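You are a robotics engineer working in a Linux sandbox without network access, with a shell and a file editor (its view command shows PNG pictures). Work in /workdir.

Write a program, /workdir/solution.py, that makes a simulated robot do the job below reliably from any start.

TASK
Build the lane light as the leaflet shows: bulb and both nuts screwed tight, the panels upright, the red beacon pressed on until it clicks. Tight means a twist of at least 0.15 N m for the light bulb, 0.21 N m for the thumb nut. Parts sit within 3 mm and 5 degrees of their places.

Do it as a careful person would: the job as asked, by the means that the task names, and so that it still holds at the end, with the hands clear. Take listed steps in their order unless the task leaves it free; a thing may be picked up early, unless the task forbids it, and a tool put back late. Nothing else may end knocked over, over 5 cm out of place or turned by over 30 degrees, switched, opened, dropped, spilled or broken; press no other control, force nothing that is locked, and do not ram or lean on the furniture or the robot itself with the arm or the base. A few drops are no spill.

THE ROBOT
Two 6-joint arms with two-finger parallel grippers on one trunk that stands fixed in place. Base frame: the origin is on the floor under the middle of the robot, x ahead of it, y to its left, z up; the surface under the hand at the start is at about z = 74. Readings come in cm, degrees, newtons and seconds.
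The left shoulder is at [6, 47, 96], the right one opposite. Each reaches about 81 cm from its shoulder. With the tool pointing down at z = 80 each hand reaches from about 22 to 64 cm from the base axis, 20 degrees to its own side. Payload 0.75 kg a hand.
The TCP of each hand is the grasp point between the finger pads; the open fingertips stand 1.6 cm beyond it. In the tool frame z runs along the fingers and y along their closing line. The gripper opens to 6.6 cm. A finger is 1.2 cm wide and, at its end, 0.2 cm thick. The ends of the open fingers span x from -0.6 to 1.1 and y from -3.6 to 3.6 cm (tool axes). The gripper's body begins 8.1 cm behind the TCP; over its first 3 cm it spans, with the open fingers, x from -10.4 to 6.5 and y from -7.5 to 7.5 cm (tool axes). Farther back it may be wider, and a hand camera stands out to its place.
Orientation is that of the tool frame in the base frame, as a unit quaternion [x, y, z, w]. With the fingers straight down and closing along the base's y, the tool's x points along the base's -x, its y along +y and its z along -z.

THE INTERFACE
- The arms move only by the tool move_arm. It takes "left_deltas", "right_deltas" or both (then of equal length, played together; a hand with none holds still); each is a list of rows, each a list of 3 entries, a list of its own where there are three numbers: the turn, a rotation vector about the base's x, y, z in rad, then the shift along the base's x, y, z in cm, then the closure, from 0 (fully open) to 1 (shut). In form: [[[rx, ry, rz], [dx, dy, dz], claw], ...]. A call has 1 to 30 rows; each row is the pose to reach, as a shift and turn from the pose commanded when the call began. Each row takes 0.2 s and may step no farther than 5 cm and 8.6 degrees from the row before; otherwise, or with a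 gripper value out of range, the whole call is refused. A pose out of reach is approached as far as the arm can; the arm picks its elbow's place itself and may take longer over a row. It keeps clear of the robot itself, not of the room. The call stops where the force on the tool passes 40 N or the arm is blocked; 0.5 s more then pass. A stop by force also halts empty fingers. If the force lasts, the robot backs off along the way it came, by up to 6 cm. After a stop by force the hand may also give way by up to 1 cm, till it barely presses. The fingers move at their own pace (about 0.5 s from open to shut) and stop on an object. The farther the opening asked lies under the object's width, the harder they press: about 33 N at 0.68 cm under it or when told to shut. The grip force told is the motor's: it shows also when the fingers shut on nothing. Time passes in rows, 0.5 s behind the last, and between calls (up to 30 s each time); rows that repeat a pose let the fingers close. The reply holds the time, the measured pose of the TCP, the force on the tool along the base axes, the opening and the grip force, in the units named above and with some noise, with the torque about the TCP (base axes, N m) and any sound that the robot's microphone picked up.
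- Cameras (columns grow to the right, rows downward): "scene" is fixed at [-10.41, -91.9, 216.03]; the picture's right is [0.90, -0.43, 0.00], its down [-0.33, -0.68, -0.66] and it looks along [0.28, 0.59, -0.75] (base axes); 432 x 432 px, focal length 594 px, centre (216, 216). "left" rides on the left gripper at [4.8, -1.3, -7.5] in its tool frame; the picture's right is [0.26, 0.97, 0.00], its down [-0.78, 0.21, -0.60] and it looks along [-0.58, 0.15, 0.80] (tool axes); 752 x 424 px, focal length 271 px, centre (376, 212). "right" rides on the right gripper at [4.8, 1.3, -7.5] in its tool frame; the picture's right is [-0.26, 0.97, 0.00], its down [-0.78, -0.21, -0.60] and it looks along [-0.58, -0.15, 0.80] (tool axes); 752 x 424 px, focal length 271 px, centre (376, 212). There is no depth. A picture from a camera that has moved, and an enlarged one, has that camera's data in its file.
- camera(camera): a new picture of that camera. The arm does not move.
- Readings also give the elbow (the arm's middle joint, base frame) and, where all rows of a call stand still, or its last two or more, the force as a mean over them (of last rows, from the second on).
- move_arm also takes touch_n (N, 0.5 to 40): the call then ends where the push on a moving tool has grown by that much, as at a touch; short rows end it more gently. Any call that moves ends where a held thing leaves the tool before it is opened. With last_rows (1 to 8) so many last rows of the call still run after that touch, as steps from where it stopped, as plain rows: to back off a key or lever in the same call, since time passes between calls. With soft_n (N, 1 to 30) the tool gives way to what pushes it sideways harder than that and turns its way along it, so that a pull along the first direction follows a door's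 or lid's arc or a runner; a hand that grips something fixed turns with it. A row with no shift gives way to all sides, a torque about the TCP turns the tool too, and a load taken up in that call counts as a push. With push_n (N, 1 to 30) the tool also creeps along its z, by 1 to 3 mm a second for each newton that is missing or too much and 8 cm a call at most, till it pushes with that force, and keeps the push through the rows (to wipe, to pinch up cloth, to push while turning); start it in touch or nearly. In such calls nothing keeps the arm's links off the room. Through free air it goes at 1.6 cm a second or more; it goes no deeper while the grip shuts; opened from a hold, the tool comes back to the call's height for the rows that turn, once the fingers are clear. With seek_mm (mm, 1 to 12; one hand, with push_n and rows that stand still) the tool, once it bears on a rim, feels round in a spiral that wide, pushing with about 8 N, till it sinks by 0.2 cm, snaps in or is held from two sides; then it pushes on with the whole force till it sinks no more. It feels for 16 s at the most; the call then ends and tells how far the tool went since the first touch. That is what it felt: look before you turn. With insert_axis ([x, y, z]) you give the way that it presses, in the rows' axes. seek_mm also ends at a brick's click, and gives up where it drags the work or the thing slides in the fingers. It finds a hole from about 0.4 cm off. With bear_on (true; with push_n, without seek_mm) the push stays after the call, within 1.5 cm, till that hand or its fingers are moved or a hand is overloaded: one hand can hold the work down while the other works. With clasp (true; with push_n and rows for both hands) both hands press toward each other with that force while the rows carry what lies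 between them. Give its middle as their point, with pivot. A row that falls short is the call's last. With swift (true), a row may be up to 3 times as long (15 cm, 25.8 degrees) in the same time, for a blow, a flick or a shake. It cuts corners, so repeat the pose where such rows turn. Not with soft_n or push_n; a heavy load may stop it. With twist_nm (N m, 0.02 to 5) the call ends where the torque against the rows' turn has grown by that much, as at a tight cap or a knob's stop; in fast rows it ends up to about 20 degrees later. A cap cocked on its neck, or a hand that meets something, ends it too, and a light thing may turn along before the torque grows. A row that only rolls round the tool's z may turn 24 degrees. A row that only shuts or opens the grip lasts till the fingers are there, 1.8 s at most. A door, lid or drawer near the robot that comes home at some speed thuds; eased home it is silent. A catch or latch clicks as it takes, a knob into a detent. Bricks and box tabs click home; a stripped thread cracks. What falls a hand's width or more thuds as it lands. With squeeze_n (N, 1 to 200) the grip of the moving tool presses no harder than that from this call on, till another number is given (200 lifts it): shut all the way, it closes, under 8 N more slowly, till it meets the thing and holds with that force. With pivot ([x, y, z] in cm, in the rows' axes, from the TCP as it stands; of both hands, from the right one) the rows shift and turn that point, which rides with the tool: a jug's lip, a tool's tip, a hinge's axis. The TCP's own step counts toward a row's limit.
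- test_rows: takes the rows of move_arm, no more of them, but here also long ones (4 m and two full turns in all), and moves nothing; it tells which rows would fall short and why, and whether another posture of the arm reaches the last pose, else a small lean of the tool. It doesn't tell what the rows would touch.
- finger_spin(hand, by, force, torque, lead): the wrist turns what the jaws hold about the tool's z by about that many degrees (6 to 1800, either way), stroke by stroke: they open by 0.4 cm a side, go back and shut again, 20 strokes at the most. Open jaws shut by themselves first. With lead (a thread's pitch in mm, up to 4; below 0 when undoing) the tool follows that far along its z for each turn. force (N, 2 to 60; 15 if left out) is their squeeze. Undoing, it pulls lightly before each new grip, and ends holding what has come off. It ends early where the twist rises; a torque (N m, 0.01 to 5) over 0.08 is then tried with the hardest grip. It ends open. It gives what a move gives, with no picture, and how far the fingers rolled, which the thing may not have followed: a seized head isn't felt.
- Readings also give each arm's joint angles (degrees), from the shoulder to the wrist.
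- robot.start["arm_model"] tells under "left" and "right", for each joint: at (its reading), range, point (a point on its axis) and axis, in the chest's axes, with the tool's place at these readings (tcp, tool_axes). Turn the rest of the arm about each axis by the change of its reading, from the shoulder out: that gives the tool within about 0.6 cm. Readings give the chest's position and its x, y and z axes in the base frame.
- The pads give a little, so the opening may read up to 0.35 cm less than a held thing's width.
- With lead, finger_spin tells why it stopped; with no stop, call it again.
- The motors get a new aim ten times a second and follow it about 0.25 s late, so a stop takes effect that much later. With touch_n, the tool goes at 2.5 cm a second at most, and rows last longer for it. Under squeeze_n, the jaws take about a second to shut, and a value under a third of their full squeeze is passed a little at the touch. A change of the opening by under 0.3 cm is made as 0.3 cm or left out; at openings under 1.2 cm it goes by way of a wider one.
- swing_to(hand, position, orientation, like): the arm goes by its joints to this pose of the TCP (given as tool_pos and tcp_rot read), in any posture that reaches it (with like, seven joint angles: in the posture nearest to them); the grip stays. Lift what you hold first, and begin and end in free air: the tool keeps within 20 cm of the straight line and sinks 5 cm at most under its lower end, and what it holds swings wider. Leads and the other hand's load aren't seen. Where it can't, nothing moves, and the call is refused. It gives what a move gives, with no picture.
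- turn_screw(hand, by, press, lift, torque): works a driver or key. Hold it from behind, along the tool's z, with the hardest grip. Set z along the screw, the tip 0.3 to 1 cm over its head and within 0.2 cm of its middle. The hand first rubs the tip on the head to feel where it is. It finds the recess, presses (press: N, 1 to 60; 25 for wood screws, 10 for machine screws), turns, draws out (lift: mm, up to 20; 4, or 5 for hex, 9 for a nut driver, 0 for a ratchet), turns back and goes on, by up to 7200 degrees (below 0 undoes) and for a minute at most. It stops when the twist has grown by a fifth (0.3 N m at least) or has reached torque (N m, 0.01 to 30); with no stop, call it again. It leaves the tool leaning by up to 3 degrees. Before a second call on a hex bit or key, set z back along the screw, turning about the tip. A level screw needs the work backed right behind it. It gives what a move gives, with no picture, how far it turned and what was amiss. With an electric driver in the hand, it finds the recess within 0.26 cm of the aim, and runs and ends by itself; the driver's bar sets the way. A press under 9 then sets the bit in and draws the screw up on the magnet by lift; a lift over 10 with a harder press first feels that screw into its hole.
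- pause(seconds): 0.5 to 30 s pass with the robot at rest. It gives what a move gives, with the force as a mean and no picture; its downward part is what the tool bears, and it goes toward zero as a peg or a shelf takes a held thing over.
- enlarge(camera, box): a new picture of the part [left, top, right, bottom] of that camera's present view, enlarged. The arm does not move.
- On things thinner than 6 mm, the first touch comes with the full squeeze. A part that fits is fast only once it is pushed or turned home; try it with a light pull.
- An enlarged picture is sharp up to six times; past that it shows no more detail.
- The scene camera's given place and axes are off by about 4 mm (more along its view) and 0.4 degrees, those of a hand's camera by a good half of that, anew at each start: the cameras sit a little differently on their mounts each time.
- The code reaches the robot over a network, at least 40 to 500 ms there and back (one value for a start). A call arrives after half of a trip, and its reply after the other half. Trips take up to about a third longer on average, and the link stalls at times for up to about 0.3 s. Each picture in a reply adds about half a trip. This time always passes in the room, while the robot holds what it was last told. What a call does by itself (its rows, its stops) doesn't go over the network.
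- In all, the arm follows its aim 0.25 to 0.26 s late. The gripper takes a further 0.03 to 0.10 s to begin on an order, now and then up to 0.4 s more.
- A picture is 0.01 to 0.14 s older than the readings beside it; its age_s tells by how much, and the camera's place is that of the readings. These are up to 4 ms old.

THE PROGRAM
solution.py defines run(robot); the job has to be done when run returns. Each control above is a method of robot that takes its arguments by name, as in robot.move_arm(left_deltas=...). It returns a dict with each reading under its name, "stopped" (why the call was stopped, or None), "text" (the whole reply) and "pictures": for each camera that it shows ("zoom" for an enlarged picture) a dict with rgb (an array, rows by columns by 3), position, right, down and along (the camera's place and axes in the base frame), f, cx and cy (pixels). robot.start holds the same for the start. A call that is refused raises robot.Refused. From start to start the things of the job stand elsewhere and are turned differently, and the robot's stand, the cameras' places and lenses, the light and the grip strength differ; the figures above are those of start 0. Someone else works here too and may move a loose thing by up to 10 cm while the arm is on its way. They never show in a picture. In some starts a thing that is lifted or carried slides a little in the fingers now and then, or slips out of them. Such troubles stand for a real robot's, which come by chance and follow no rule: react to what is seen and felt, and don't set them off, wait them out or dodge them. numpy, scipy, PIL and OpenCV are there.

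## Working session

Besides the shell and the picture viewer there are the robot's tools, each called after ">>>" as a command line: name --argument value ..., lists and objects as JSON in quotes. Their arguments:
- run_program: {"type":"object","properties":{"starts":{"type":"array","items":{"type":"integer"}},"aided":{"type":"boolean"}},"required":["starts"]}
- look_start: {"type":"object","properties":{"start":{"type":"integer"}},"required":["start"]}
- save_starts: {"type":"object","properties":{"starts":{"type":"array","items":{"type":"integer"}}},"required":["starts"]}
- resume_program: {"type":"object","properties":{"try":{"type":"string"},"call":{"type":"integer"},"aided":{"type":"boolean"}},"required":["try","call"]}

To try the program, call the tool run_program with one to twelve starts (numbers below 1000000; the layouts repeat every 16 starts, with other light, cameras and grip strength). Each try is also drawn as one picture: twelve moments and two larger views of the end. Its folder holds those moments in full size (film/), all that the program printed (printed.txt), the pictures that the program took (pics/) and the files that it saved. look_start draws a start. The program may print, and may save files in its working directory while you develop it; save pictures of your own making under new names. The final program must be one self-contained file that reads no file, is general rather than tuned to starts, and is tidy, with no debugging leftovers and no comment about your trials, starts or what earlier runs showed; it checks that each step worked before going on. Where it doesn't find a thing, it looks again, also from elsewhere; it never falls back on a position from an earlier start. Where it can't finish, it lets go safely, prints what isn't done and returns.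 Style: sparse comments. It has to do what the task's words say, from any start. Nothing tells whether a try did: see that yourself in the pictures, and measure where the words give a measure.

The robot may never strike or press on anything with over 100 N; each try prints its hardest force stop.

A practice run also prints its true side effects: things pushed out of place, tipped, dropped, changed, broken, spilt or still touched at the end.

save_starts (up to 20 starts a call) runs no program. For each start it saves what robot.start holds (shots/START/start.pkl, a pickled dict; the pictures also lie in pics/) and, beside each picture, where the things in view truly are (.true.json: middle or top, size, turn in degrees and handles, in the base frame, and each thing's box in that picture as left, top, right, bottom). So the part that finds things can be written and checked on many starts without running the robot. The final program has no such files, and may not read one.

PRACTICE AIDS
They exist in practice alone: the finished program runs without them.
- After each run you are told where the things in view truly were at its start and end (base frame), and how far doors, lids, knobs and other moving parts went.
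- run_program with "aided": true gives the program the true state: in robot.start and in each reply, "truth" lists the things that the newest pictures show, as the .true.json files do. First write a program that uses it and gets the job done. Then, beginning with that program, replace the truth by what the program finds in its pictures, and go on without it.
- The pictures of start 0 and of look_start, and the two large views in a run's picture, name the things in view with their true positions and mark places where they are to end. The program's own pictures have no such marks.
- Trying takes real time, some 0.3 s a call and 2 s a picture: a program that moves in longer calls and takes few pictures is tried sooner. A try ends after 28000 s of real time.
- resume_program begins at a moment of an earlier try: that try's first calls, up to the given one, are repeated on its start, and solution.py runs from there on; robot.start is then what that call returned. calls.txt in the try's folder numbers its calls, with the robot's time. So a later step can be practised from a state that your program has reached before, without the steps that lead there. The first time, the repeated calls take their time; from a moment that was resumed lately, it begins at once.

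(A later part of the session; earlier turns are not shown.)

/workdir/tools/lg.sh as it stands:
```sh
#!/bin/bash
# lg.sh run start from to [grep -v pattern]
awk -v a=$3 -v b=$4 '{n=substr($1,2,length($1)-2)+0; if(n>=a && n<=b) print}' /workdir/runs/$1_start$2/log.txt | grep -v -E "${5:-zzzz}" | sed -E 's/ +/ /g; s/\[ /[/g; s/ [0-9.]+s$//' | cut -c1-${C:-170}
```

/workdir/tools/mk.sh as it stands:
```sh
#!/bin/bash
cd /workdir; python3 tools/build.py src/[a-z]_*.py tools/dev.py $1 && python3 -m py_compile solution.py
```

>>> run_program --starts '[2,3,4,5,6,7,8,9,10,11,12,13]'

```text
start 2: the program ran to its end; ended at 1010 s after 581 calls; force stops 0; side effects: none; picture: runs/026_start2/film.png
truly, at the start (base frame, cm): side panel middle [53.4, 29.4, 79.9], turned -55.0 degrees; number panel middle [60.8, 34.6, 79.9], turned -55.0 degrees; side panel middle [57.1, 32.0, 79.9], turned -55.0 degrees; number panel middle [64.5, 37.1, 79.9], turned -55.0 degrees; lamp roof middle [53.9, -19.7, 75.2], turned 178.0 degrees; light bulb middle [30.2, -3.7, 75.9], turned -150.0 degrees; thumb nut middle [38.4, 1.1, 74.7], turned -171.0 degrees; thumb nut middle [32.5, -20.1, 74.7], turned -26.0 degrees; red beacon middle [50.6, -36.3, 76.4], turned -171.0 degrees; bulb holder middle [38.0, -10.0, 75.0], turned -90.0 degrees
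truly, at the end (base frame, cm): side panel middle [53.2, 29.3, 79.9], turned -55.0 degrees; number panel middle [60.8, 34.6, 79.9], turned -55.0 degrees; side panel middle [46.0, 38.1, 74.2], turned -60.0 degrees; number panel middle [64.5, 37.1, 79.9], turned -55.0 degrees; lamp roof middle [53.9, -19.7, 75.2], turned 178.0 degrees; light bulb middle [51.0, 9.0, 81.3], turned -128.0 degrees; thumb nut middle [38.4, 1.1, 74.7], turned -171.0 degrees; thumb nut middle [32.5, -20.1, 74.7], turned -26.0 degrees; red beacon middle [50.6, -36.3, 76.4], turned -171.0 degrees; bulb holder middle [38.0, -10.0, 75.0], turned -90.0 degrees; panel rack middle [59.1, 33.4, 75.0], turned -55.0 degrees
[153] setback: the side panel slipped out of the fingers
[237] setback: did not find the side panel
[315] setback: did not find the side panel
[393] setback: did not find the side panel
[472] setback: did not find the side panel
[498] setback: the side panel is not where it was
[580] setback: did not find the side panel
[581] Not done: side panel, side panel, number panel, number panel, roof, thumb nut, thumb nut, beacon

start 3: the program ran to its end; ended at 1575 s after 931 calls; force stops 0; side effects: none; picture: runs/026_start3/film.png
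truly, at the start (base frame, cm): side panel middle [46.9, 25.7, 79.9], turned -113.0 degrees; number panel middle [55.2, 22.2, 79.9], turned -113.0 degrees; side panel middle [51.1, 23.9, 79.9], turned -113.0 degrees; number panel middle [59.4, 20.4, 79.9], turned -113.0 degrees; lamp roof middle [65.7, -32.9, 75.2], turned 90.0 degrees; light bulb middle [31.5, 1.1, 75.9], turned -161.0 degrees; thumb nut middle [35.0, -12.4, 74.7], turned 23.0 degrees; thumb nut middle [51.7, -39.4, 74.7], turned 82.0 degrees; red beacon middle [35.7, -34.9, 76.4], turned 12.0 degrees; bulb holder middle [33.0, -25.0, 75.0], turned -90.0 degrees; panel rack middle [53.4, 23.0, 75.0], turned -113.0 degrees
truly, at the end (base frame, cm): side panel middle [46.1, -14.3, 82.5], turned -180.0 degrees; number panel middle [40.7, -6.1, 82.4], turned -90.0 degrees; lamp roof middle [46.1, -6.1, 89.2], turned 90.0 degrees; thumb nut middle [40.5, 2.5, 89.3], turned 34.0 degrees; thumb nut middle [51.5, -14.5, 89.3], turned 87.0 degrees; red beacon middle [46.1, -6.1, 91.1], turned -48.0 degrees; bulb holder middle [33.0, -25.0, 75.0], turned -90.0 degrees; panel rack middle [53.4, 22.9, 75.0], turned -113.0 degrees
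[352] setback: the roof is not where it was
[931] The lane light is built.

start 4: the program ran to its end; ended at 1596 s after 796 calls; force stops 0; side effects: none; picture: runs/026_start4/film.png
truly, at the start (base frame, cm): side panel middle [37.2, 34.1, 79.9], turned -90.0 degrees; number panel middle [46.2, 34.1, 79.9], turned -90.0 degrees; side panel middle [41.7, 34.1, 79.9], turned -90.0 degrees; number panel middle [50.7, 34.0, 79.9], turned -90.0 degrees; lamp roof middle [51.6, -18.8, 75.2], turned -130.0 degrees; light bulb middle [30.1, 8.1, 75.9], turned -173.0 degrees; thumb nut middle [28.6, -2.0, 74.7], turned -127.0 degrees; thumb nut middle [42.8, -38.4, 74.7], turned -152.0 degrees; red beacon middle [30.6, -25.4, 76.4], turned -10.0 degrees; bulb holder middle [33.0, -10.0, 75.0], turned -90.0 degrees; panel rack middle [44.2, 34.1, 75.0], turned -90.0 degrees
truly, at the end (base frame, cm): side panel middle [46.1, 0.6, 82.4], turned 0.0 degrees; number panel middle [40.6, 9.0, 82.4], turned -90.0 degrees; lamp roof middle [46.1, 9.1, 89.2], turned -90.0 degrees; thumb nut middle [40.5, 17.5, 89.3], turned -156.0 degrees; thumb nut middle [51.5, 0.5, 89.3], turned -37.0 degrees; red beacon middle [46.1, 9.1, 91.1], turned -70.0 degrees; panel rack middle [44.2, 34.1, 75.0], turned -90.0 degrees
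[796] The lane light is built.

start 5: the program ran to its end; ended at 99 s after 85 calls; force stops 6, the hardest at 54 N; side effects: none; picture: runs/026_start5/film.png
truly, at the start (base frame, cm): side panel middle [36.8, 36.5, 79.9], turned -93.0 degrees; number panel middle [45.8, 36.1, 79.9], turned -93.0 degrees; side panel middle [41.3, 36.3, 79.9], turned -93.0 degrees; number panel middle [50.3, 35.9, 79.9], turned -93.0 degrees; lamp roof middle [64.9, -10.4, 75.2], turned -87.0 degrees; light bulb middle [36.1, 17.9, 75.9], turned 25.0 degrees; thumb nut middle [33.0, 9.3, 74.7], turned -164.0 degrees; thumb nut middle [50.6, -21.4, 74.7], turned -153.0 degrees; red beacon middle [49.5, -3.3, 76.4], turned 88.0 degrees; bulb holder middle [38.0, -5.0, 75.0], turned -90.0 degrees; panel rack middle [43.8, 36.2, 75.0], turned -93.0 degrees
truly, at the end (base frame, cm): side panel middle [36.8, 36.5, 79.9], turned -93.0 degrees; number panel middle [45.8, 36.1, 79.9], turned -93.0 degrees; side panel middle [41.3, 36.3, 79.9], turned -93.0 degrees; number panel middle [50.3, 35.9, 79.9], turned -93.0 degrees; lamp roof middle [64.9, -10.4, 75.2], turned -87.0 degrees; light bulb middle [36.1, 17.9, 75.9], turned 25.0 degrees; thumb nut middle [33.0, 9.3, 74.7], turned -164.0 degrees; thumb nut middle [50.6, -21.4, 74.7], turned -153.0 degrees; red beacon middle [49.5, -3.3, 76.4], turned 88.0 degrees; panel rack middle [43.8, 36.2, 75.0], turned -93.0 degrees
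[36] setback: the hand met something
[43] setback: the hand met something
[51] setback: the hand met something
[59] setback: the hand met something
[67] setback: the hand met something
[75] setback: the hand met something
[83] setback: the hand met something
[85] Not done: bulb, side panel, side panel, number panel, number panel, roof, thumb nut, thumb nut, beacon

start 6: the program ran to its end; ended at 858 s after 528 calls; force stops 0; side effects: light nut1 is still touched; picture: runs/026_start6/film.png
truly, at the start (base frame, cm): side panel middle [52.6, 39.4, 79.9], turned -73.0 degrees; number panel middle [61.2, 42.1, 79.9], turned -73.0 degrees; side panel middle [56.9, 40.8, 79.9], turned -73.0 degrees; number panel middle [65.5, 43.4, 79.9], turned -73.0 degrees; lamp roof middle [59.5, -7.7, 75.2], turned -164.0 degrees; light bulb middle [59.5, -25.1, 75.9], turned -92.0 degrees; thumb nut middle [43.2, 3.5, 74.7], turned 87.0 degrees; thumb nut middle [43.3, -27.8, 74.7], turned -108.0 degrees; red beacon middle [34.6, -19.5, 76.4], turned 109.0 degrees; bulb holder middle [38.0, -5.0, 75.0], turned -90.0 degrees; panel rack middle [59.3, 41.5, 75.0], turned -73.0 degrees
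truly, at the end (base frame, cm): side panel middle [50.9, 5.7, 82.4], turned 0.0 degrees; number panel middle [45.6, 14.1, 82.4], turned -90.0 degrees; lamp roof middle [51.1, 13.9, 89.2], turned -90.0 degrees; thumb nut middle [41.1, 37.3, 74.7], turned -48.0 degrees; thumb nut middle [56.8, 5.8, 90.5], turned -169.0 degrees; red beacon middle [34.6, -19.5, 76.4], turned 109.0 degrees; bulb holder middle [38.0, -5.0, 75.0], turned -90.0 degrees; leaflet middle [83.8, 5.3, 87.3], turned -85.0 degrees; panel rack middle [59.3, 41.5, 75.0], turned -73.0 degrees
[517] setback: row 1 steps farther than a row can; nothing moved
[518] setback: row 1 steps farther than a row can; nothing moved
[518] setback: row 1 steps farther than a row can; nothing moved
[518] setback: row 1 steps farther than a row can; nothing moved
[518] setback: row 1 steps farther than a row can; nothing moved
[518] setback: row 1 steps farther than a row can; nothing moved
[518] setback: row 1 steps farther than a row can; nothing moved
[518] setback: row 1 steps farther than a row can; nothing moved
[518] setback: row 1 steps farther than a row can; nothing moved
[518] setback: row 1 steps farther than a row can; nothing moved
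[518] Not done: thumb nut, thumb nut, beacon

start 7: the program ran to its end; ended at 1569 s after 810 calls; force stops 1, the hardest at 40 N; side effects: none; picture: runs/026_start7/film.png
truly, at the start (base frame, cm): side panel middle [36.1, 50.4, 79.9], turned -113.0 degrees; number panel middle [44.4, 46.9, 79.9], turned -113.0 degrees; side panel middle [40.3, 48.7, 79.9], turned -113.0 degrees; number panel middle [48.6, 45.2, 79.9], turned -113.0 degrees; lamp roof middle [51.2, -0.7, 75.2], turned 16.0 degrees; light bulb middle [52.3, 24.3, 75.9], turned -123.0 degrees; thumb nut middle [29.7, 28.8, 74.7], turned 26.0 degrees; thumb nut middle [38.9, -25.5, 74.7], turned 83.0 degrees; red beacon middle [50.0, -14.6, 76.4], turned -86.0 degrees; panel rack middle [42.6, 47.7, 75.0], turned -113.0 degrees; five dollar bundle middle [42.5, -71.1, 77.8], turned 0.0 degrees; twenty dollar bundle middle [42.5, -74.9, 77.8], turned 0.0 degrees; one dollar bundle middle [42.5, -78.7, 77.8], turned 0.0 degrees; ten dollar bundle middle [42.5, -82.5, 77.8], turned 0.0 degrees
truly, at the end (base frame, cm): number panel middle [35.6, 23.9, 82.4], turned 90.0 degrees; side panel middle [41.1, 15.6, 82.4], turned -180.0 degrees; lamp roof middle [41.1, 24.1, 89.2], turned 90.0 degrees; thumb nut middle [35.5, 32.5, 89.3], turned 179.0 degrees; thumb nut middle [46.5, 15.5, 89.3], turned 123.0 degrees; red beacon middle [41.1, 24.1, 91.1], turned -10.0 degrees; panel rack middle [42.5, 47.7, 75.0], turned -113.0 degrees
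[72] setback: row 4 steps farther than a row can; nothing moved
[73] setback: row 2 steps farther than a row can; nothing moved
[808] The lane light is built.

start 8: the program ran to its end; ended at 1542 s after 802 calls; force stops 0; side effects: none; picture: runs/026_start8/film.png
truly, at the start (base frame, cm): side panel middle [35.8, 38.6, 79.9], turned -105.0 degrees; number panel middle [44.5, 36.2, 79.9], turned -105.0 degrees; side panel middle [40.1, 37.4, 79.9], turned -105.0 degrees; number panel middle [48.8, 35.0, 79.9], turned -105.0 degrees; lamp roof middle [51.5, -14.2, 75.2], turned 88.0 degrees; light bulb middle [38.8, -14.9, 75.9], turned -104.0 degrees; thumb nut middle [35.8, -24.3, 74.7], turned -47.0 degrees; thumb nut middle [32.3, 0.6, 74.7], turned -73.0 degrees; red beacon middle [34.0, -38.6, 76.4], turned -52.0 degrees; bulb holder middle [28.0, -10.0, 75.0], turned -90.0 degrees; panel rack middle [42.5, 36.7, 75.0], turned -105.0 degrees
truly, at the end (base frame, cm): side panel middle [41.1, 0.6, 82.4], turned -180.0 degrees; number panel middle [35.6, 9.0, 82.4], turned 90.0 degrees; lamp roof middle [41.1, 9.1, 89.2], turned 90.0 degrees; thumb nut middle [46.5, 0.5, 89.3], turned 35.0 degrees; thumb nut middle [35.5, 17.5, 89.3], turned -78.0 degrees; red beacon middle [41.1, 9.1, 91.1], turned 84.0 degrees; panel rack middle [42.4, 36.7, 75.0], turned -105.0 degrees; bulb holder middle [28.0, -10.0, 75.0], turned -90.0 degrees
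[802] The lane light is built.

start 9: the program ran to its end; ended at 758 s after 461 calls; force stops 1, the hardest at 40 N; side effects: light nut0 is still touched; picture: runs/026_start9/film.png
truly, at the start (base frame, cm): side panel middle [43.6, 42.3, 79.9], turned -121.0 degrees; number panel middle [51.3, 37.7, 79.9], turned -121.0 degrees; side panel middle [47.5, 40.0, 79.9], turned -121.0 degrees; number panel middle [55.2, 35.3, 79.9], turned -121.0 degrees; lamp roof middle [53.7, -11.8, 75.2], turned -72.0 degrees; light bulb middle [31.4, -12.5, 75.9], turned -95.0 degrees; thumb nut middle [32.5, -22.8, 74.7], turned -52.0 degrees; thumb nut middle [34.4, 12.1, 74.7], turned -28.0 degrees; red beacon middle [40.0, -19.5, 76.4], turned 97.0 degrees; bulb holder middle [38.0, -5.0, 75.0], turned -90.0 degrees; panel rack middle [49.6, 38.7, 75.0], turned -121.0 degrees
truly, at the end (base frame, cm): side panel middle [51.1, 5.6, 82.4], turned 0.0 degrees; lamp roof middle [50.9, 14.0, 89.2], turned -90.0 degrees; thumb nut middle [56.5, 5.5, 89.9], turned 45.0 degrees; thumb nut middle [31.4, 23.7, 74.7], turned 18.0 degrees; red beacon middle [40.0, -19.5, 76.4], turned 97.0 degrees; leaflet middle [79.1, 13.0, 87.3], turned -77.0 degrees; bulb holder middle [38.0, -5.0, 75.0], turned -90.0 degrees; panel rack middle [49.6, 38.7, 75.0], turned -121.0 degrees
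[450] setback: the hand met something
[451] setback: row 1 steps farther than a row can; nothing moved
[452] setback: row 1 steps farther than a row can; nothing moved
[452] setback: row 1 steps farther than a row can; nothing moved
[452] setback: row 1 steps farther than a row can; nothing moved
[452] setback: row 1 steps farther than a row can; nothing moved
[452] setback: row 1 steps farther than a row can; nothing moved
[452] setback: row 1 steps farther than a row can; nothing moved
[452] setback: row 1 steps farther than a row can; nothing moved
[452] setback: row 1 steps farther than a row can; nothing moved
[452] Not done: thumb nut, thumb nut, beacon

start 10: the program ran to its end; ended at 1562 s after 886 calls; force stops 0; side effects: none; picture: runs/026_start10/film.png
truly, at the start (base frame, cm): side panel middle [48.8, 34.4, 79.9], turned -97.0 degrees; number panel middle [57.7, 33.4, 79.9], turned -97.0 degrees; side panel middle [53.2, 33.9, 79.9], turned -97.0 degrees; number panel middle [62.2, 32.8, 79.9], turned -97.0 degrees; lamp roof middle [52.7, -10.3, 75.2], turned -80.0 degrees; light bulb middle [37.8, -19.7, 75.9], turned -178.0 degrees; thumb nut middle [37.4, 7.2, 74.7], turned 4.0 degrees; thumb nut middle [24.9, -8.6, 74.7], turned -74.0 degrees; red beacon middle [56.7, -29.4, 76.4], turned -31.0 degrees; bulb holder middle [33.0, -5.0, 75.0], turned -90.0 degrees
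truly, at the end (base frame, cm): side panel middle [46.0, 5.7, 82.4], turned 0.0 degrees; number panel middle [40.7, 13.9, 82.4], turned -90.0 degrees; lamp roof middle [46.0, 13.9, 89.2], turned -90.0 degrees; thumb nut middle [40.5, 22.5, 89.3], turned 73.0 degrees; thumb nut middle [51.5, 5.5, 89.3], turned 7.0 degrees; red beacon middle [46.0, 13.9, 91.1], turned 45.0 degrees; panel rack middle [55.7, 33.6, 75.0], turned -97.0 degrees
[886] The lane light is built.

start 11: the program ran to its end; ended at 1840 s after 1020 calls; force stops 2, the hardest at 46 N; side effects: none; picture: runs/026_start11/film.png
truly, at the start (base frame, cm): side panel middle [42.7, 23.8, 79.9], turned -69.0 degrees; number panel middle [51.1, 27.0, 79.9], turned -69.0 degrees; side panel middle [46.9, 25.4, 79.9], turned -69.0 degrees; number panel middle [55.3, 28.6, 79.9], turned -69.0 degrees; lamp roof middle [59.5, -38.0, 75.2], turned -32.0 degrees; light bulb middle [35.7, -3.1, 75.9], turned 156.0 degrees; thumb nut middle [54.7, -17.2, 74.7], turned -29.0 degrees; thumb nut middle [32.0, -24.2, 74.7], turned 84.0 degrees; red beacon middle [39.7, -28.0, 76.4], turned 179.0 degrees; bulb holder middle [38.0, -20.0, 75.0], turned -90.0 degrees; panel rack middle [49.2, 26.3, 75.0], turned -69.0 degrees
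truly, at the end (base frame, cm): side panel middle [51.1, -9.3, 82.4], turned 0.0 degrees; number panel middle [45.7, -1.1, 82.4], turned -90.0 degrees; lamp roof middle [51.1, -0.9, 89.2], turned -90.0 degrees; thumb nut middle [45.5, 7.5, 89.3], turned -52.0 degrees; thumb nut middle [56.5, -9.5, 89.3], turned 149.0 degrees; red beacon middle [51.1, -0.9, 91.1], turned 118.0 degrees; panel rack middle [48.9, 26.2, 75.0], turned -68.0 degrees; bulb holder middle [38.0, -20.0, 75.0], turned -90.0 degrees
[377] setback: the number panel slipped out of the fingers
[386] setback: the number panel is not where it was
[394] setback: the number panel is not where it was
[402] setback: the number panel is not where it was
[410] setback: the number panel is not where it was
[418] setback: the number panel is not where it was
[493] setback: the roof is not where it was
[1020] The lane light is built.

start 12: the program ran to its end; ended at 1689 s after 802 calls; force stops 0; side effects: none; picture: runs/026_start12/film.png
truly, at the start (base frame, cm): side panel middle [48.3, 36.9, 79.9], turned -90.0 degrees; number panel middle [57.3, 36.8, 79.9], turned -90.0 degrees; side panel middle [52.8, 36.9, 79.9], turned -90.0 degrees; number panel middle [61.8, 36.8, 79.9], turned -90.0 degrees; lamp roof middle [48.3, -7.0, 75.2], turned 179.0 degrees; light bulb middle [34.7, 6.1, 75.9], turned -178.0 degrees; thumb nut middle [36.8, 19.9, 74.7], turned -159.0 degrees; thumb nut middle [32.3, -16.9, 74.7], turned 21.0 degrees; red beacon middle [46.5, -29.0, 76.4], turned 130.0 degrees; bulb holder middle [33.0, -5.0, 75.0], turned -90.0 degrees; panel rack middle [55.3, 36.8, 75.0], turned -90.0 degrees; leaflet middle [74.5, 3.1, 87.3], turned -99.0 degrees
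truly, at the end (base frame, cm): side panel middle [46.1, 5.8, 82.4], turned 0.0 degrees; number panel middle [40.6, 13.9, 82.4], turned -90.0 degrees; lamp roof middle [46.1, 13.9, 89.2], turned 90.0 degrees; thumb nut middle [40.5, 22.5, 89.3], turned -115.0 degrees; thumb nut middle [51.5, 5.5, 89.3], turned -86.0 degrees; red beacon middle [46.1, 13.9, 91.1], turned -125.0 degrees; panel rack middle [55.3, 36.8, 75.0], turned -90.0 degrees
[802] The lane light is built.

start 13: the program ran to its end; ended at 820 s after 689 calls; force stops 0; side effects: none; picture: runs/026_start13/film.png
truly, at the start (base frame, cm): side panel middle [40.8, 25.1, 79.9], turned -73.0 degrees; number panel middle [49.4, 27.7, 79.9], turned -73.0 degrees; side panel middle [45.1, 26.4, 79.9], turned -73.0 degrees; number panel middle [53.7, 29.0, 79.9], turned -73.0 degrees; lamp roof middle [48.9, -20.3, 75.2], turned -78.0 degrees; light bulb middle [30.5, 9.1, 75.9], turned 146.0 degrees; thumb nut middle [23.9, -26.0, 74.7], turned 112.0 degrees; thumb nut middle [25.0, -33.3, 74.7], turned 106.0 degrees; red beacon middle [33.8, -30.7, 76.4], turned -69.0 degrees; bulb holder middle [28.0, -15.0, 75.0], turned -90.0 degrees; panel rack middle [47.5, 27.1, 75.0], turned -73.0 degrees
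truly, at the end (base frame, cm): side panel middle [41.0, -4.4, 82.4], turned 0.0 degrees; number panel middle [49.4, 27.7, 79.9], turned -73.0 degrees; side panel middle [40.6, 22.6, 76.2], turned -65.0 degrees; number panel middle [53.7, 29.0, 79.9], turned -73.0 degrees; lamp roof middle [48.9, -20.3, 75.2], turned -78.0 degrees; light bulb middle [41.0, 4.0, 81.3], turned -73.0 degrees; thumb nut middle [23.9, -26.0, 74.7], turned 112.0 degrees; thumb nut middle [25.0, -33.3, 74.7], turned 106.0 degrees; red beacon middle [33.8, -30.7, 76.4], turned -69.0 degrees; panel rack middle [47.5, 27.1, 75.0], turned -73.0 degrees; bulb holder middle [28.0, -15.0, 75.0], turned -90.0 degrees
[205] setback: the side panel slipped out of the fingers
[287] setback: did not find the side panel
[367] setback: did not find the side panel
[447] setback: did not find the side panel
[528] setback: did not find the side panel
[608] setback: did not find the side panel
[688] setback: did not find the side panel
[689] Not done: side panel, number panel, number panel, roof, thumb nut, thumb nut, beacon
```

```bash
cd /workdir; cp -r src old/src_026; tools/lg.sh 026 2 138 154; echo; tools/lg.sh 026 13 192 206; echo; tools/lg.sh 026 11 365 380
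```

```text
[138] see scene base ok 46/46 [0.01 -0.01 -0.04 -0. 0. 0. ]
[138] see scene bulb NO 0/0 [0. 0. 0. 0. 0. 0.]
[138] check bulb [-0.01 0.04 5.99 -0.07 -0.03]
[138] STEP side panel t=319
[139] plan side panel [50.89 0.98] rest 0 l36(5.5) 0
[139] plan side panel [50.89 0.98] rest 2.5 l36(5.0) 0
[139] plan side panel [50.82 17.64] rest 0 l6(2.0) 0
[139] plan side panel [50.82 17.64] rest 2.5 l6(1.9) 0
[139] plan side panel [50.89 0.98] rest 0 l36(5.5) 0
[139] plan side panel [50.82 17.64] rest 0 l6(2.0) 0
[139] plan side panel [50.89 0.98] rest 0 l36(5.6) 0
[139] plan side panel [50.82 17.64] rest 0 l6(2.1) 0
[139] plan side panel [50.89 0.98] rest 0 l36(5.6) 0
[141] travel left [53.1 37.23 90.78] miss [0.15 0.05 0.68 0.54 0.7 0.02]
[142] see left side panel ok 98/99 [0.01 -0.06 0.12 -0.12 0.01 -0.17]
[143] straight left [0.04 -0.14 0.18 0.02 0.02 -0.18] F [-0.3 0.1 1.9]
[144] see left side panel ok 91/100 [-0.12 0.07 -0.01 -0.13 -0.2 -0.18]
[145] settle left True 1 [-0.01 -0.01 0.7 0.16 0.21 -0. ] -> [0.08 -0.08 -0.05 -0.02 0.23 -0.05]
[146] straight left [-0.11 0.03 -0. -0.35 -0.08 -0.31] F [-3.6 0.5 1.5]
[147] see left side panel ok 85/102 [-0.07 0.05 0.01 -0.09 0.02 0.14]
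[148] straight left [-0.05 0.04 0.07 -0.01 0.07 0.26] F [-3.7 0.6 0.9]
[149] settle left True 1 [-0.14 0.16 0.32 -0.01 0.07 0.26] -> [-0.01 0.05 -0.06 0.07 0.27 0.28]
[150] grip left (0,) gap 0.31 22.70
[151] straight left [0.13 -0. -0.12 0.08 -0.22 0.06] F [0.5 0.1 -3.3]
[152] see left side panel ok 52/59 [-0.01 -0.03 0.01 -0.16 -0.06 0.17]
[152] pick side panel in hand [-0.04 -0.02 -0.04 -0.07 -0.35 -0.17]
[153] !! row 5 (left hand): the held thing left the tool []
[153] PRINT setback: the side panel slipped out of the fingers
[154] grip left (2.0,) gap 1.99 0.00

[192] travel right [42.81 -31.53 101.62] miss [-0.18 -0.13 -0.2 -0.31 -0.07 0.28]
[193] travel left [44.69 26.5 90.07] miss [0.22 -0.14 0.05 0.29 0.12 0.15]
[194] see left side panel ok 120/121 [-0.06 0.1 -0.01 0.21 -0.86 0.21]
[195] straight left [-0.14 0.19 -0.41 0.23 0.3 0.3 ] F [0.4 -0.2 0.8]
[196] see left side panel ok 108/119 [0.03 -0. 0.01 -0.11 0.2 0.07]
[197] settle left True 1 [-0.25 0.16 0.08 0.34 0.1 0.22] -> [-0.06 0.03 -0.21 0.11 -0.62 -0.23]
[198] straight left [-0.28 0.16 -0.45 0.22 0.24 -0.21] F [0.5 -1.2 1.6]
[199] see left side panel ok 88/101 [-0.01 0.04 0. 0.12 -0.04 -0.07]
[200] straight left [-0.12 0.07 -0.12 0.09 0.11 -0.22] F [-2.4 1.9 0.9]
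[201] settle left True 1 [-0.13 0.06 0.13 0.09 0.11 -0.22] -> [0.02 0.04 0.1 0.06 -0.22 0.26]
[202] grip left (0,) gap 0.31 32.70
[203] straight left [-0.02 -0.1 -0.05 -0.04 -0.04 0.25] F [0.3 -1.7 -2.8]
[204] see left side panel ok 35/37 [-0.01 0.03 0.04 0.26 0.17 0.04]
[204] pick side panel in hand [0.18 0. 0.08 0.08 0.58 -0.02]
[205] !! row 5 (left hand): the held thing left the tool []
[205] PRINT setback: the side panel slipped out of the fingers
[206] grip left (2.0,) gap 1.99 0.10

[365] travel left [53.73 32.9 89.97] miss [-0.09 -0.06 -0.13 -0.25 0.26 0.08]
[366] see left number panel ok 83/117 [-0.03 -0.04 -0.02 0.04 -0.21 -0.18]
[367] straight left [0.03 -0.07 0.04 -0.16 -0.01 0.35] F [-3.6 1.3 1.4]
[368] see left number panel ok 86/115 [0.01 -0.03 -0.03 -0.1 0.06 -0.06]
[369] settle left True 1 [-0.1 0.16 0.56 -0.06 -0.06 0.42] -> [0.09 0.01 -0.09 -0.01 -0.02 0.04]
[370] straight left [0.13 -0.06 0.07 -0.14 -0.28 0.03] F [-3.9 1.5 1.5]
[371] see left number panel ok 70/88 [0. -0.02 -0.01 -0. 0.04 0. ]
[372] straight left [0.08 -0.01 -0.06 -0.12 -0.32 0.05] F [-2.9 0.7 0.9]
[373] settle left True 1 [0.03 0.1 0.2 -0.12 -0.32 0.05] -> [0.02 -0.04 0. 0.16 -0.18 -0.05]
[374] grip left (0,) gap 0.34 21.60
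[375] straight left [-0.07 -0. -0.18 0.01 0.36 -0.16] F [0.4 -0.4 -3.7]
[376] see left number panel ok 21/22 [0.02 -0.02 -0.03 -0.01 -0.11 0.19]
[376] pick number panel in hand [0.02 0.01 -0.02 -0.18 -0.02 -0.11]
[377] !! row 4 (left hand): the held thing left the tool []
[377] PRINT setback: the number panel slipped out of the fingers
[378] grip left (2.0,) gap 2.00 0.00
[379] straight left [0.27 0.09 0.97 -0.38 -1.48 -0.01] F [0.8 -0.7 -1.9]
[379] STEP number panel t=594
[380] travel left [45.34 31.8 102.16] miss [0.17 -0.02 0.5 -0.09 -0.27 0.58]
```

```bash
cd /workdir; tools/lg.sh 026 5 26 44 "see"; echo; tools/lg.sh 026 6 495 518 "see|PRINT"; echo; tools/lg.sh 026 9 432 452 "see|PRINT"; echo; tools/lg.sh 026 7 60 75 "see"
```

```text
[27] STEP bulb t=36
[28] plan bulb [51. 14.58] rest 0.9 l36(6.5) 0
[29] travel left [37.25 11.64 82.85] miss [-0.23 -0.35 0.18 -1.04 -1.07 0. ]
[31] straight left [-0.99 -1.05 0.12 -0.34 0.33 -1.91] F [-0.6 -8.3 1.4]
[36] !! row 1 (left hand): the arm was blocked (hand on something outside) []
[36] PRINT setback: the hand met something
[37] straight left [0.52 -0.34 0.97 -1.11 -1.01 0.2 ] F [1.3 -1.2 -2.2]
[37] STEP bulb t=51
[38] plan bulb [51.32 14.46] rest 0.9 l36(6.6) 0
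[39] travel left [37.98 11.54 82.96] miss [0. -0.47 0.3 -0.66 -1.99 0.03]
[41] straight left [0.19 -1.54 2.12 -2.24 -4.2 -0.6 ] F [8.8 -19.3 29.1]
[43] !! row 2 (left hand): the force on the tool passed its limit at 54 N (the readings are from after the stop) []
[43] PRINT setback: the hand met something
[44] straight left [0.35 -0.34 1.18 -1.19 -0.96 0.04] F [1.2 0.4 -2.7]
[44] STEP bulb t=57

[496] settle right False 6 [-0.09 -0.01 0.39 0.24 -0.02 -0.07] -> [0.01 -0.05 0.02 -0.52 0.21 -0. ]
[499] watch 0.06 [0.01 -0.09 1.47] lean [0.17 0.5 ]
[500] settle right True 1 [0.01 -0.09 0.02 -0.41 0.07 -0.03] -> [-0.03 0.02 0.06 -0. 0.22 -0.06]
[503] watch 0.05 [-0.04 0.02 1.5 ] lean [0.33 -0.01]
[504] straight right [0.11 -0.05 0.05 -0.06 -0.4 -0.16] F [-0.7 0.1 1.9]
[505] straight right [0.19 0.04 0.5 0.37 -0.81 -0.14] F [1.1 0.1 4.7]
[506] send right 2 F [-5.1 -5. 7.9] T [0.02 -0.07 0.02] gap 2.60 [56.81 5.05 91.66] [30.25 30.66]
[506] straight right [0.24 0.07 0.75 0.84 -0.71 -0.27] F [-5.1 -5. 7.9]
[506] sink to 0.60 got 1.06 F [-5.1 -5. 7.9]
[507] shake (1.0,)
[508] straight right [0.18 0.08 0.41 0.31 -0.4 0.09] F [-5.3 -5.5 1.4]
[509] send right 2 F [0.2 0. 7. ] T [-0.03 -0.02 0.05] gap 2.60 [56.83 5.18 91.67] [30.12 30.91]
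[509] straight right [0.27 0.2 0.65 0.92 -0.82 0.11] F [0.2 0. 7. ]
[510] send right 2 F [-2.9 -3.5 9. ] T [0.08 -0.04 0. ] gap 2.60 [56.85 5.18 91.67] [30.31 30.9 ]
[510] straight right [0.29 0.19 0.89 0.91 -1.12 0.12] F [-2.9 -3.5 9. ]
[510] sink to 0.60 got 1.07 F [-2.9 -3.5 9. ]
[511] shake (1.7,)
[512] straight right [0.17 0.12 0.44 0.5 -0.7 0. ] F [-5.5 -5.6 0. ]
[513] send right 2 F [1.6 1. 7. ] T [-0.03 0.08 -0.03] gap 2.60 [56.76 5.11 91.7 ] [30.22 30.56]
[513] straight right [0.2 0.13 0.64 0.5 -0.86 -0.02] F [1.6 1. 7. ]
[514] send right 2 F [1.7 1.2 9.2] T [-0.1 0.13 -0.01] gap 2.60 [56.85 5.19 91.68] [30.54 30.83]
[514] straight right [0.29 0.21 0.88 0.99 -1.26 -0.12] F [1.7 1.2 9.2]
[514] sink to 0.60 got 1.08 F [1.7 1.2 9.2]
[517] watch 0.06 [0.31 0.28 1.08] lean [-0.64 -0.52]
[518] straight left [-0.03 -0.03 0.13 -0.1 0.12 -0.1 ] F [1.1 -0.1 -0.7]
[518] end: sim 856.40 real 1213.98 cpu 151.74

[433] watch 0.30 [-0.03 -0.09 4.02] lean [0.09 0.18]
[434] send right 2 F [0.5 0.6 0.3] T [-0.12 0. 0.04] gap 2.66 [55.71 4.94 92.59] [30.08 30.14]
[434] straight right [-0.07 -0.04 0. 0.06 0.09 0.12] F [0.5 0.6 0.3]
[437] watch 0.30 [-0.08 -0.05 2. ] lean [0.16 0.09]
[441] settle right True 4 [-0.08 -0.05 0.55 -0. 0.12 0.12] -> [-0.01 -0.05 0.04 -0.4 0.19 0.11]
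[444] watch 0.91 [-0.05 0.04 1.8 ] lean [0.19 0.27]
[446] settle right True 2 [-0.05 0.04 0.35 -0.19 0.13 0.15] -> [-0.05 -0.05 0.12 -0.4 0.72 -0.01]
[449] watch 0.64 [0.11 0.11 0.98] lean [8.67 9.41]
[450] !! row 5 (right hand): the force on the tool passed its limit at 40 N (the readings are from after the stop) []
[451] straight left [-0.04 0.32 -0.05 -0.04 0.22 0.14] F [2.1 -3.8 0.1]
[452] straight left [-0.09 0.16 0.09 0.34 0.04 0.05] F [0.5 -0.7 -2.8]
[452] end: sim 755.70 real 1049.86 cpu 124.06

[60] straight left [0.08 -0.01 0.26 0.28 -0.48 -0.01] F [-4.6 3.1 8.2]
[60] sink to 0.90 got 0.96 F [-4.6 3.1 8.2]
[63] watch 0.22 [0.01 -0.01 0.99] lean [-0.04 -0.71]
[64] straight left [0.02 -0.03 0.29 0.91 -0.26 -0.17] F [-4.4 1.1 8.2]
[64] sink to 0.90 got 0.99 F [-4.4 1.1 8.2]
[66] grip left (6.6,) gap 6.58 0.00
[67] straight left [0.2 -0.2 0.02 -0.54 -0.23 0.11] F [1.9 -1.3 -2.4]
[70] check bulb [0.01 -0.02 6.96 0.52 0.53]
[70] arc left tilt 0 (np.float64(-80.0), 270)
[72] travel right [29.39 -37.77 103.01] miss [0.32 -0.1 0.03 0.09 -0.15 -0.12]
[72] PRINT setback: row 4 steps farther than a row can; nothing moved
[73] straight left [-0.11 0.19 0.08 -0.08 0.01 -0.14] F [2. -1.8 -3. ]
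[73] STEP bulb t=118
[73] arc left tilt 0 (np.float64(-80.0), 270)
[73] PRINT setback: row 2 steps farther than a row can; nothing moved
[74] straight left [-0.05 0.01 -0.1 0.43 -0.17 -0.18] F [-0.2 -0.3 -2.6]
[74] STEP bulb t=120
[74] arc left tilt 0 (np.float64(-80.0), 270)
```

```bash
cd /workdir; wc -l src/*.py; ls; ls tools
```

```text
  112 src/a_geom.py
  145 src/b_shape.py
  134 src/c_parts.py
  216 src/d_vision.py
   76 src/e_kin.py
  101 src/f_belief.py
  159 src/g_arm.py
  169 src/h_sight.py
  256 src/i_plan.py
   88 src/j_scout.py
  236 src/k_hand.py
  176 src/l_job.py
 1868 total
__pycache__
old
pics
runs
shots
solution.py
src
start0
tools
base0.py
build.py
dev.py
dv.py
jt.py
lg.sh
mk.sh
mont.py
mounts.pkl
ortho.py
pf.py
pl.py
pl2.py
rp.py
sub.py
t2.py
t3.py
t4.py
top.py
v.py
xb.py
```

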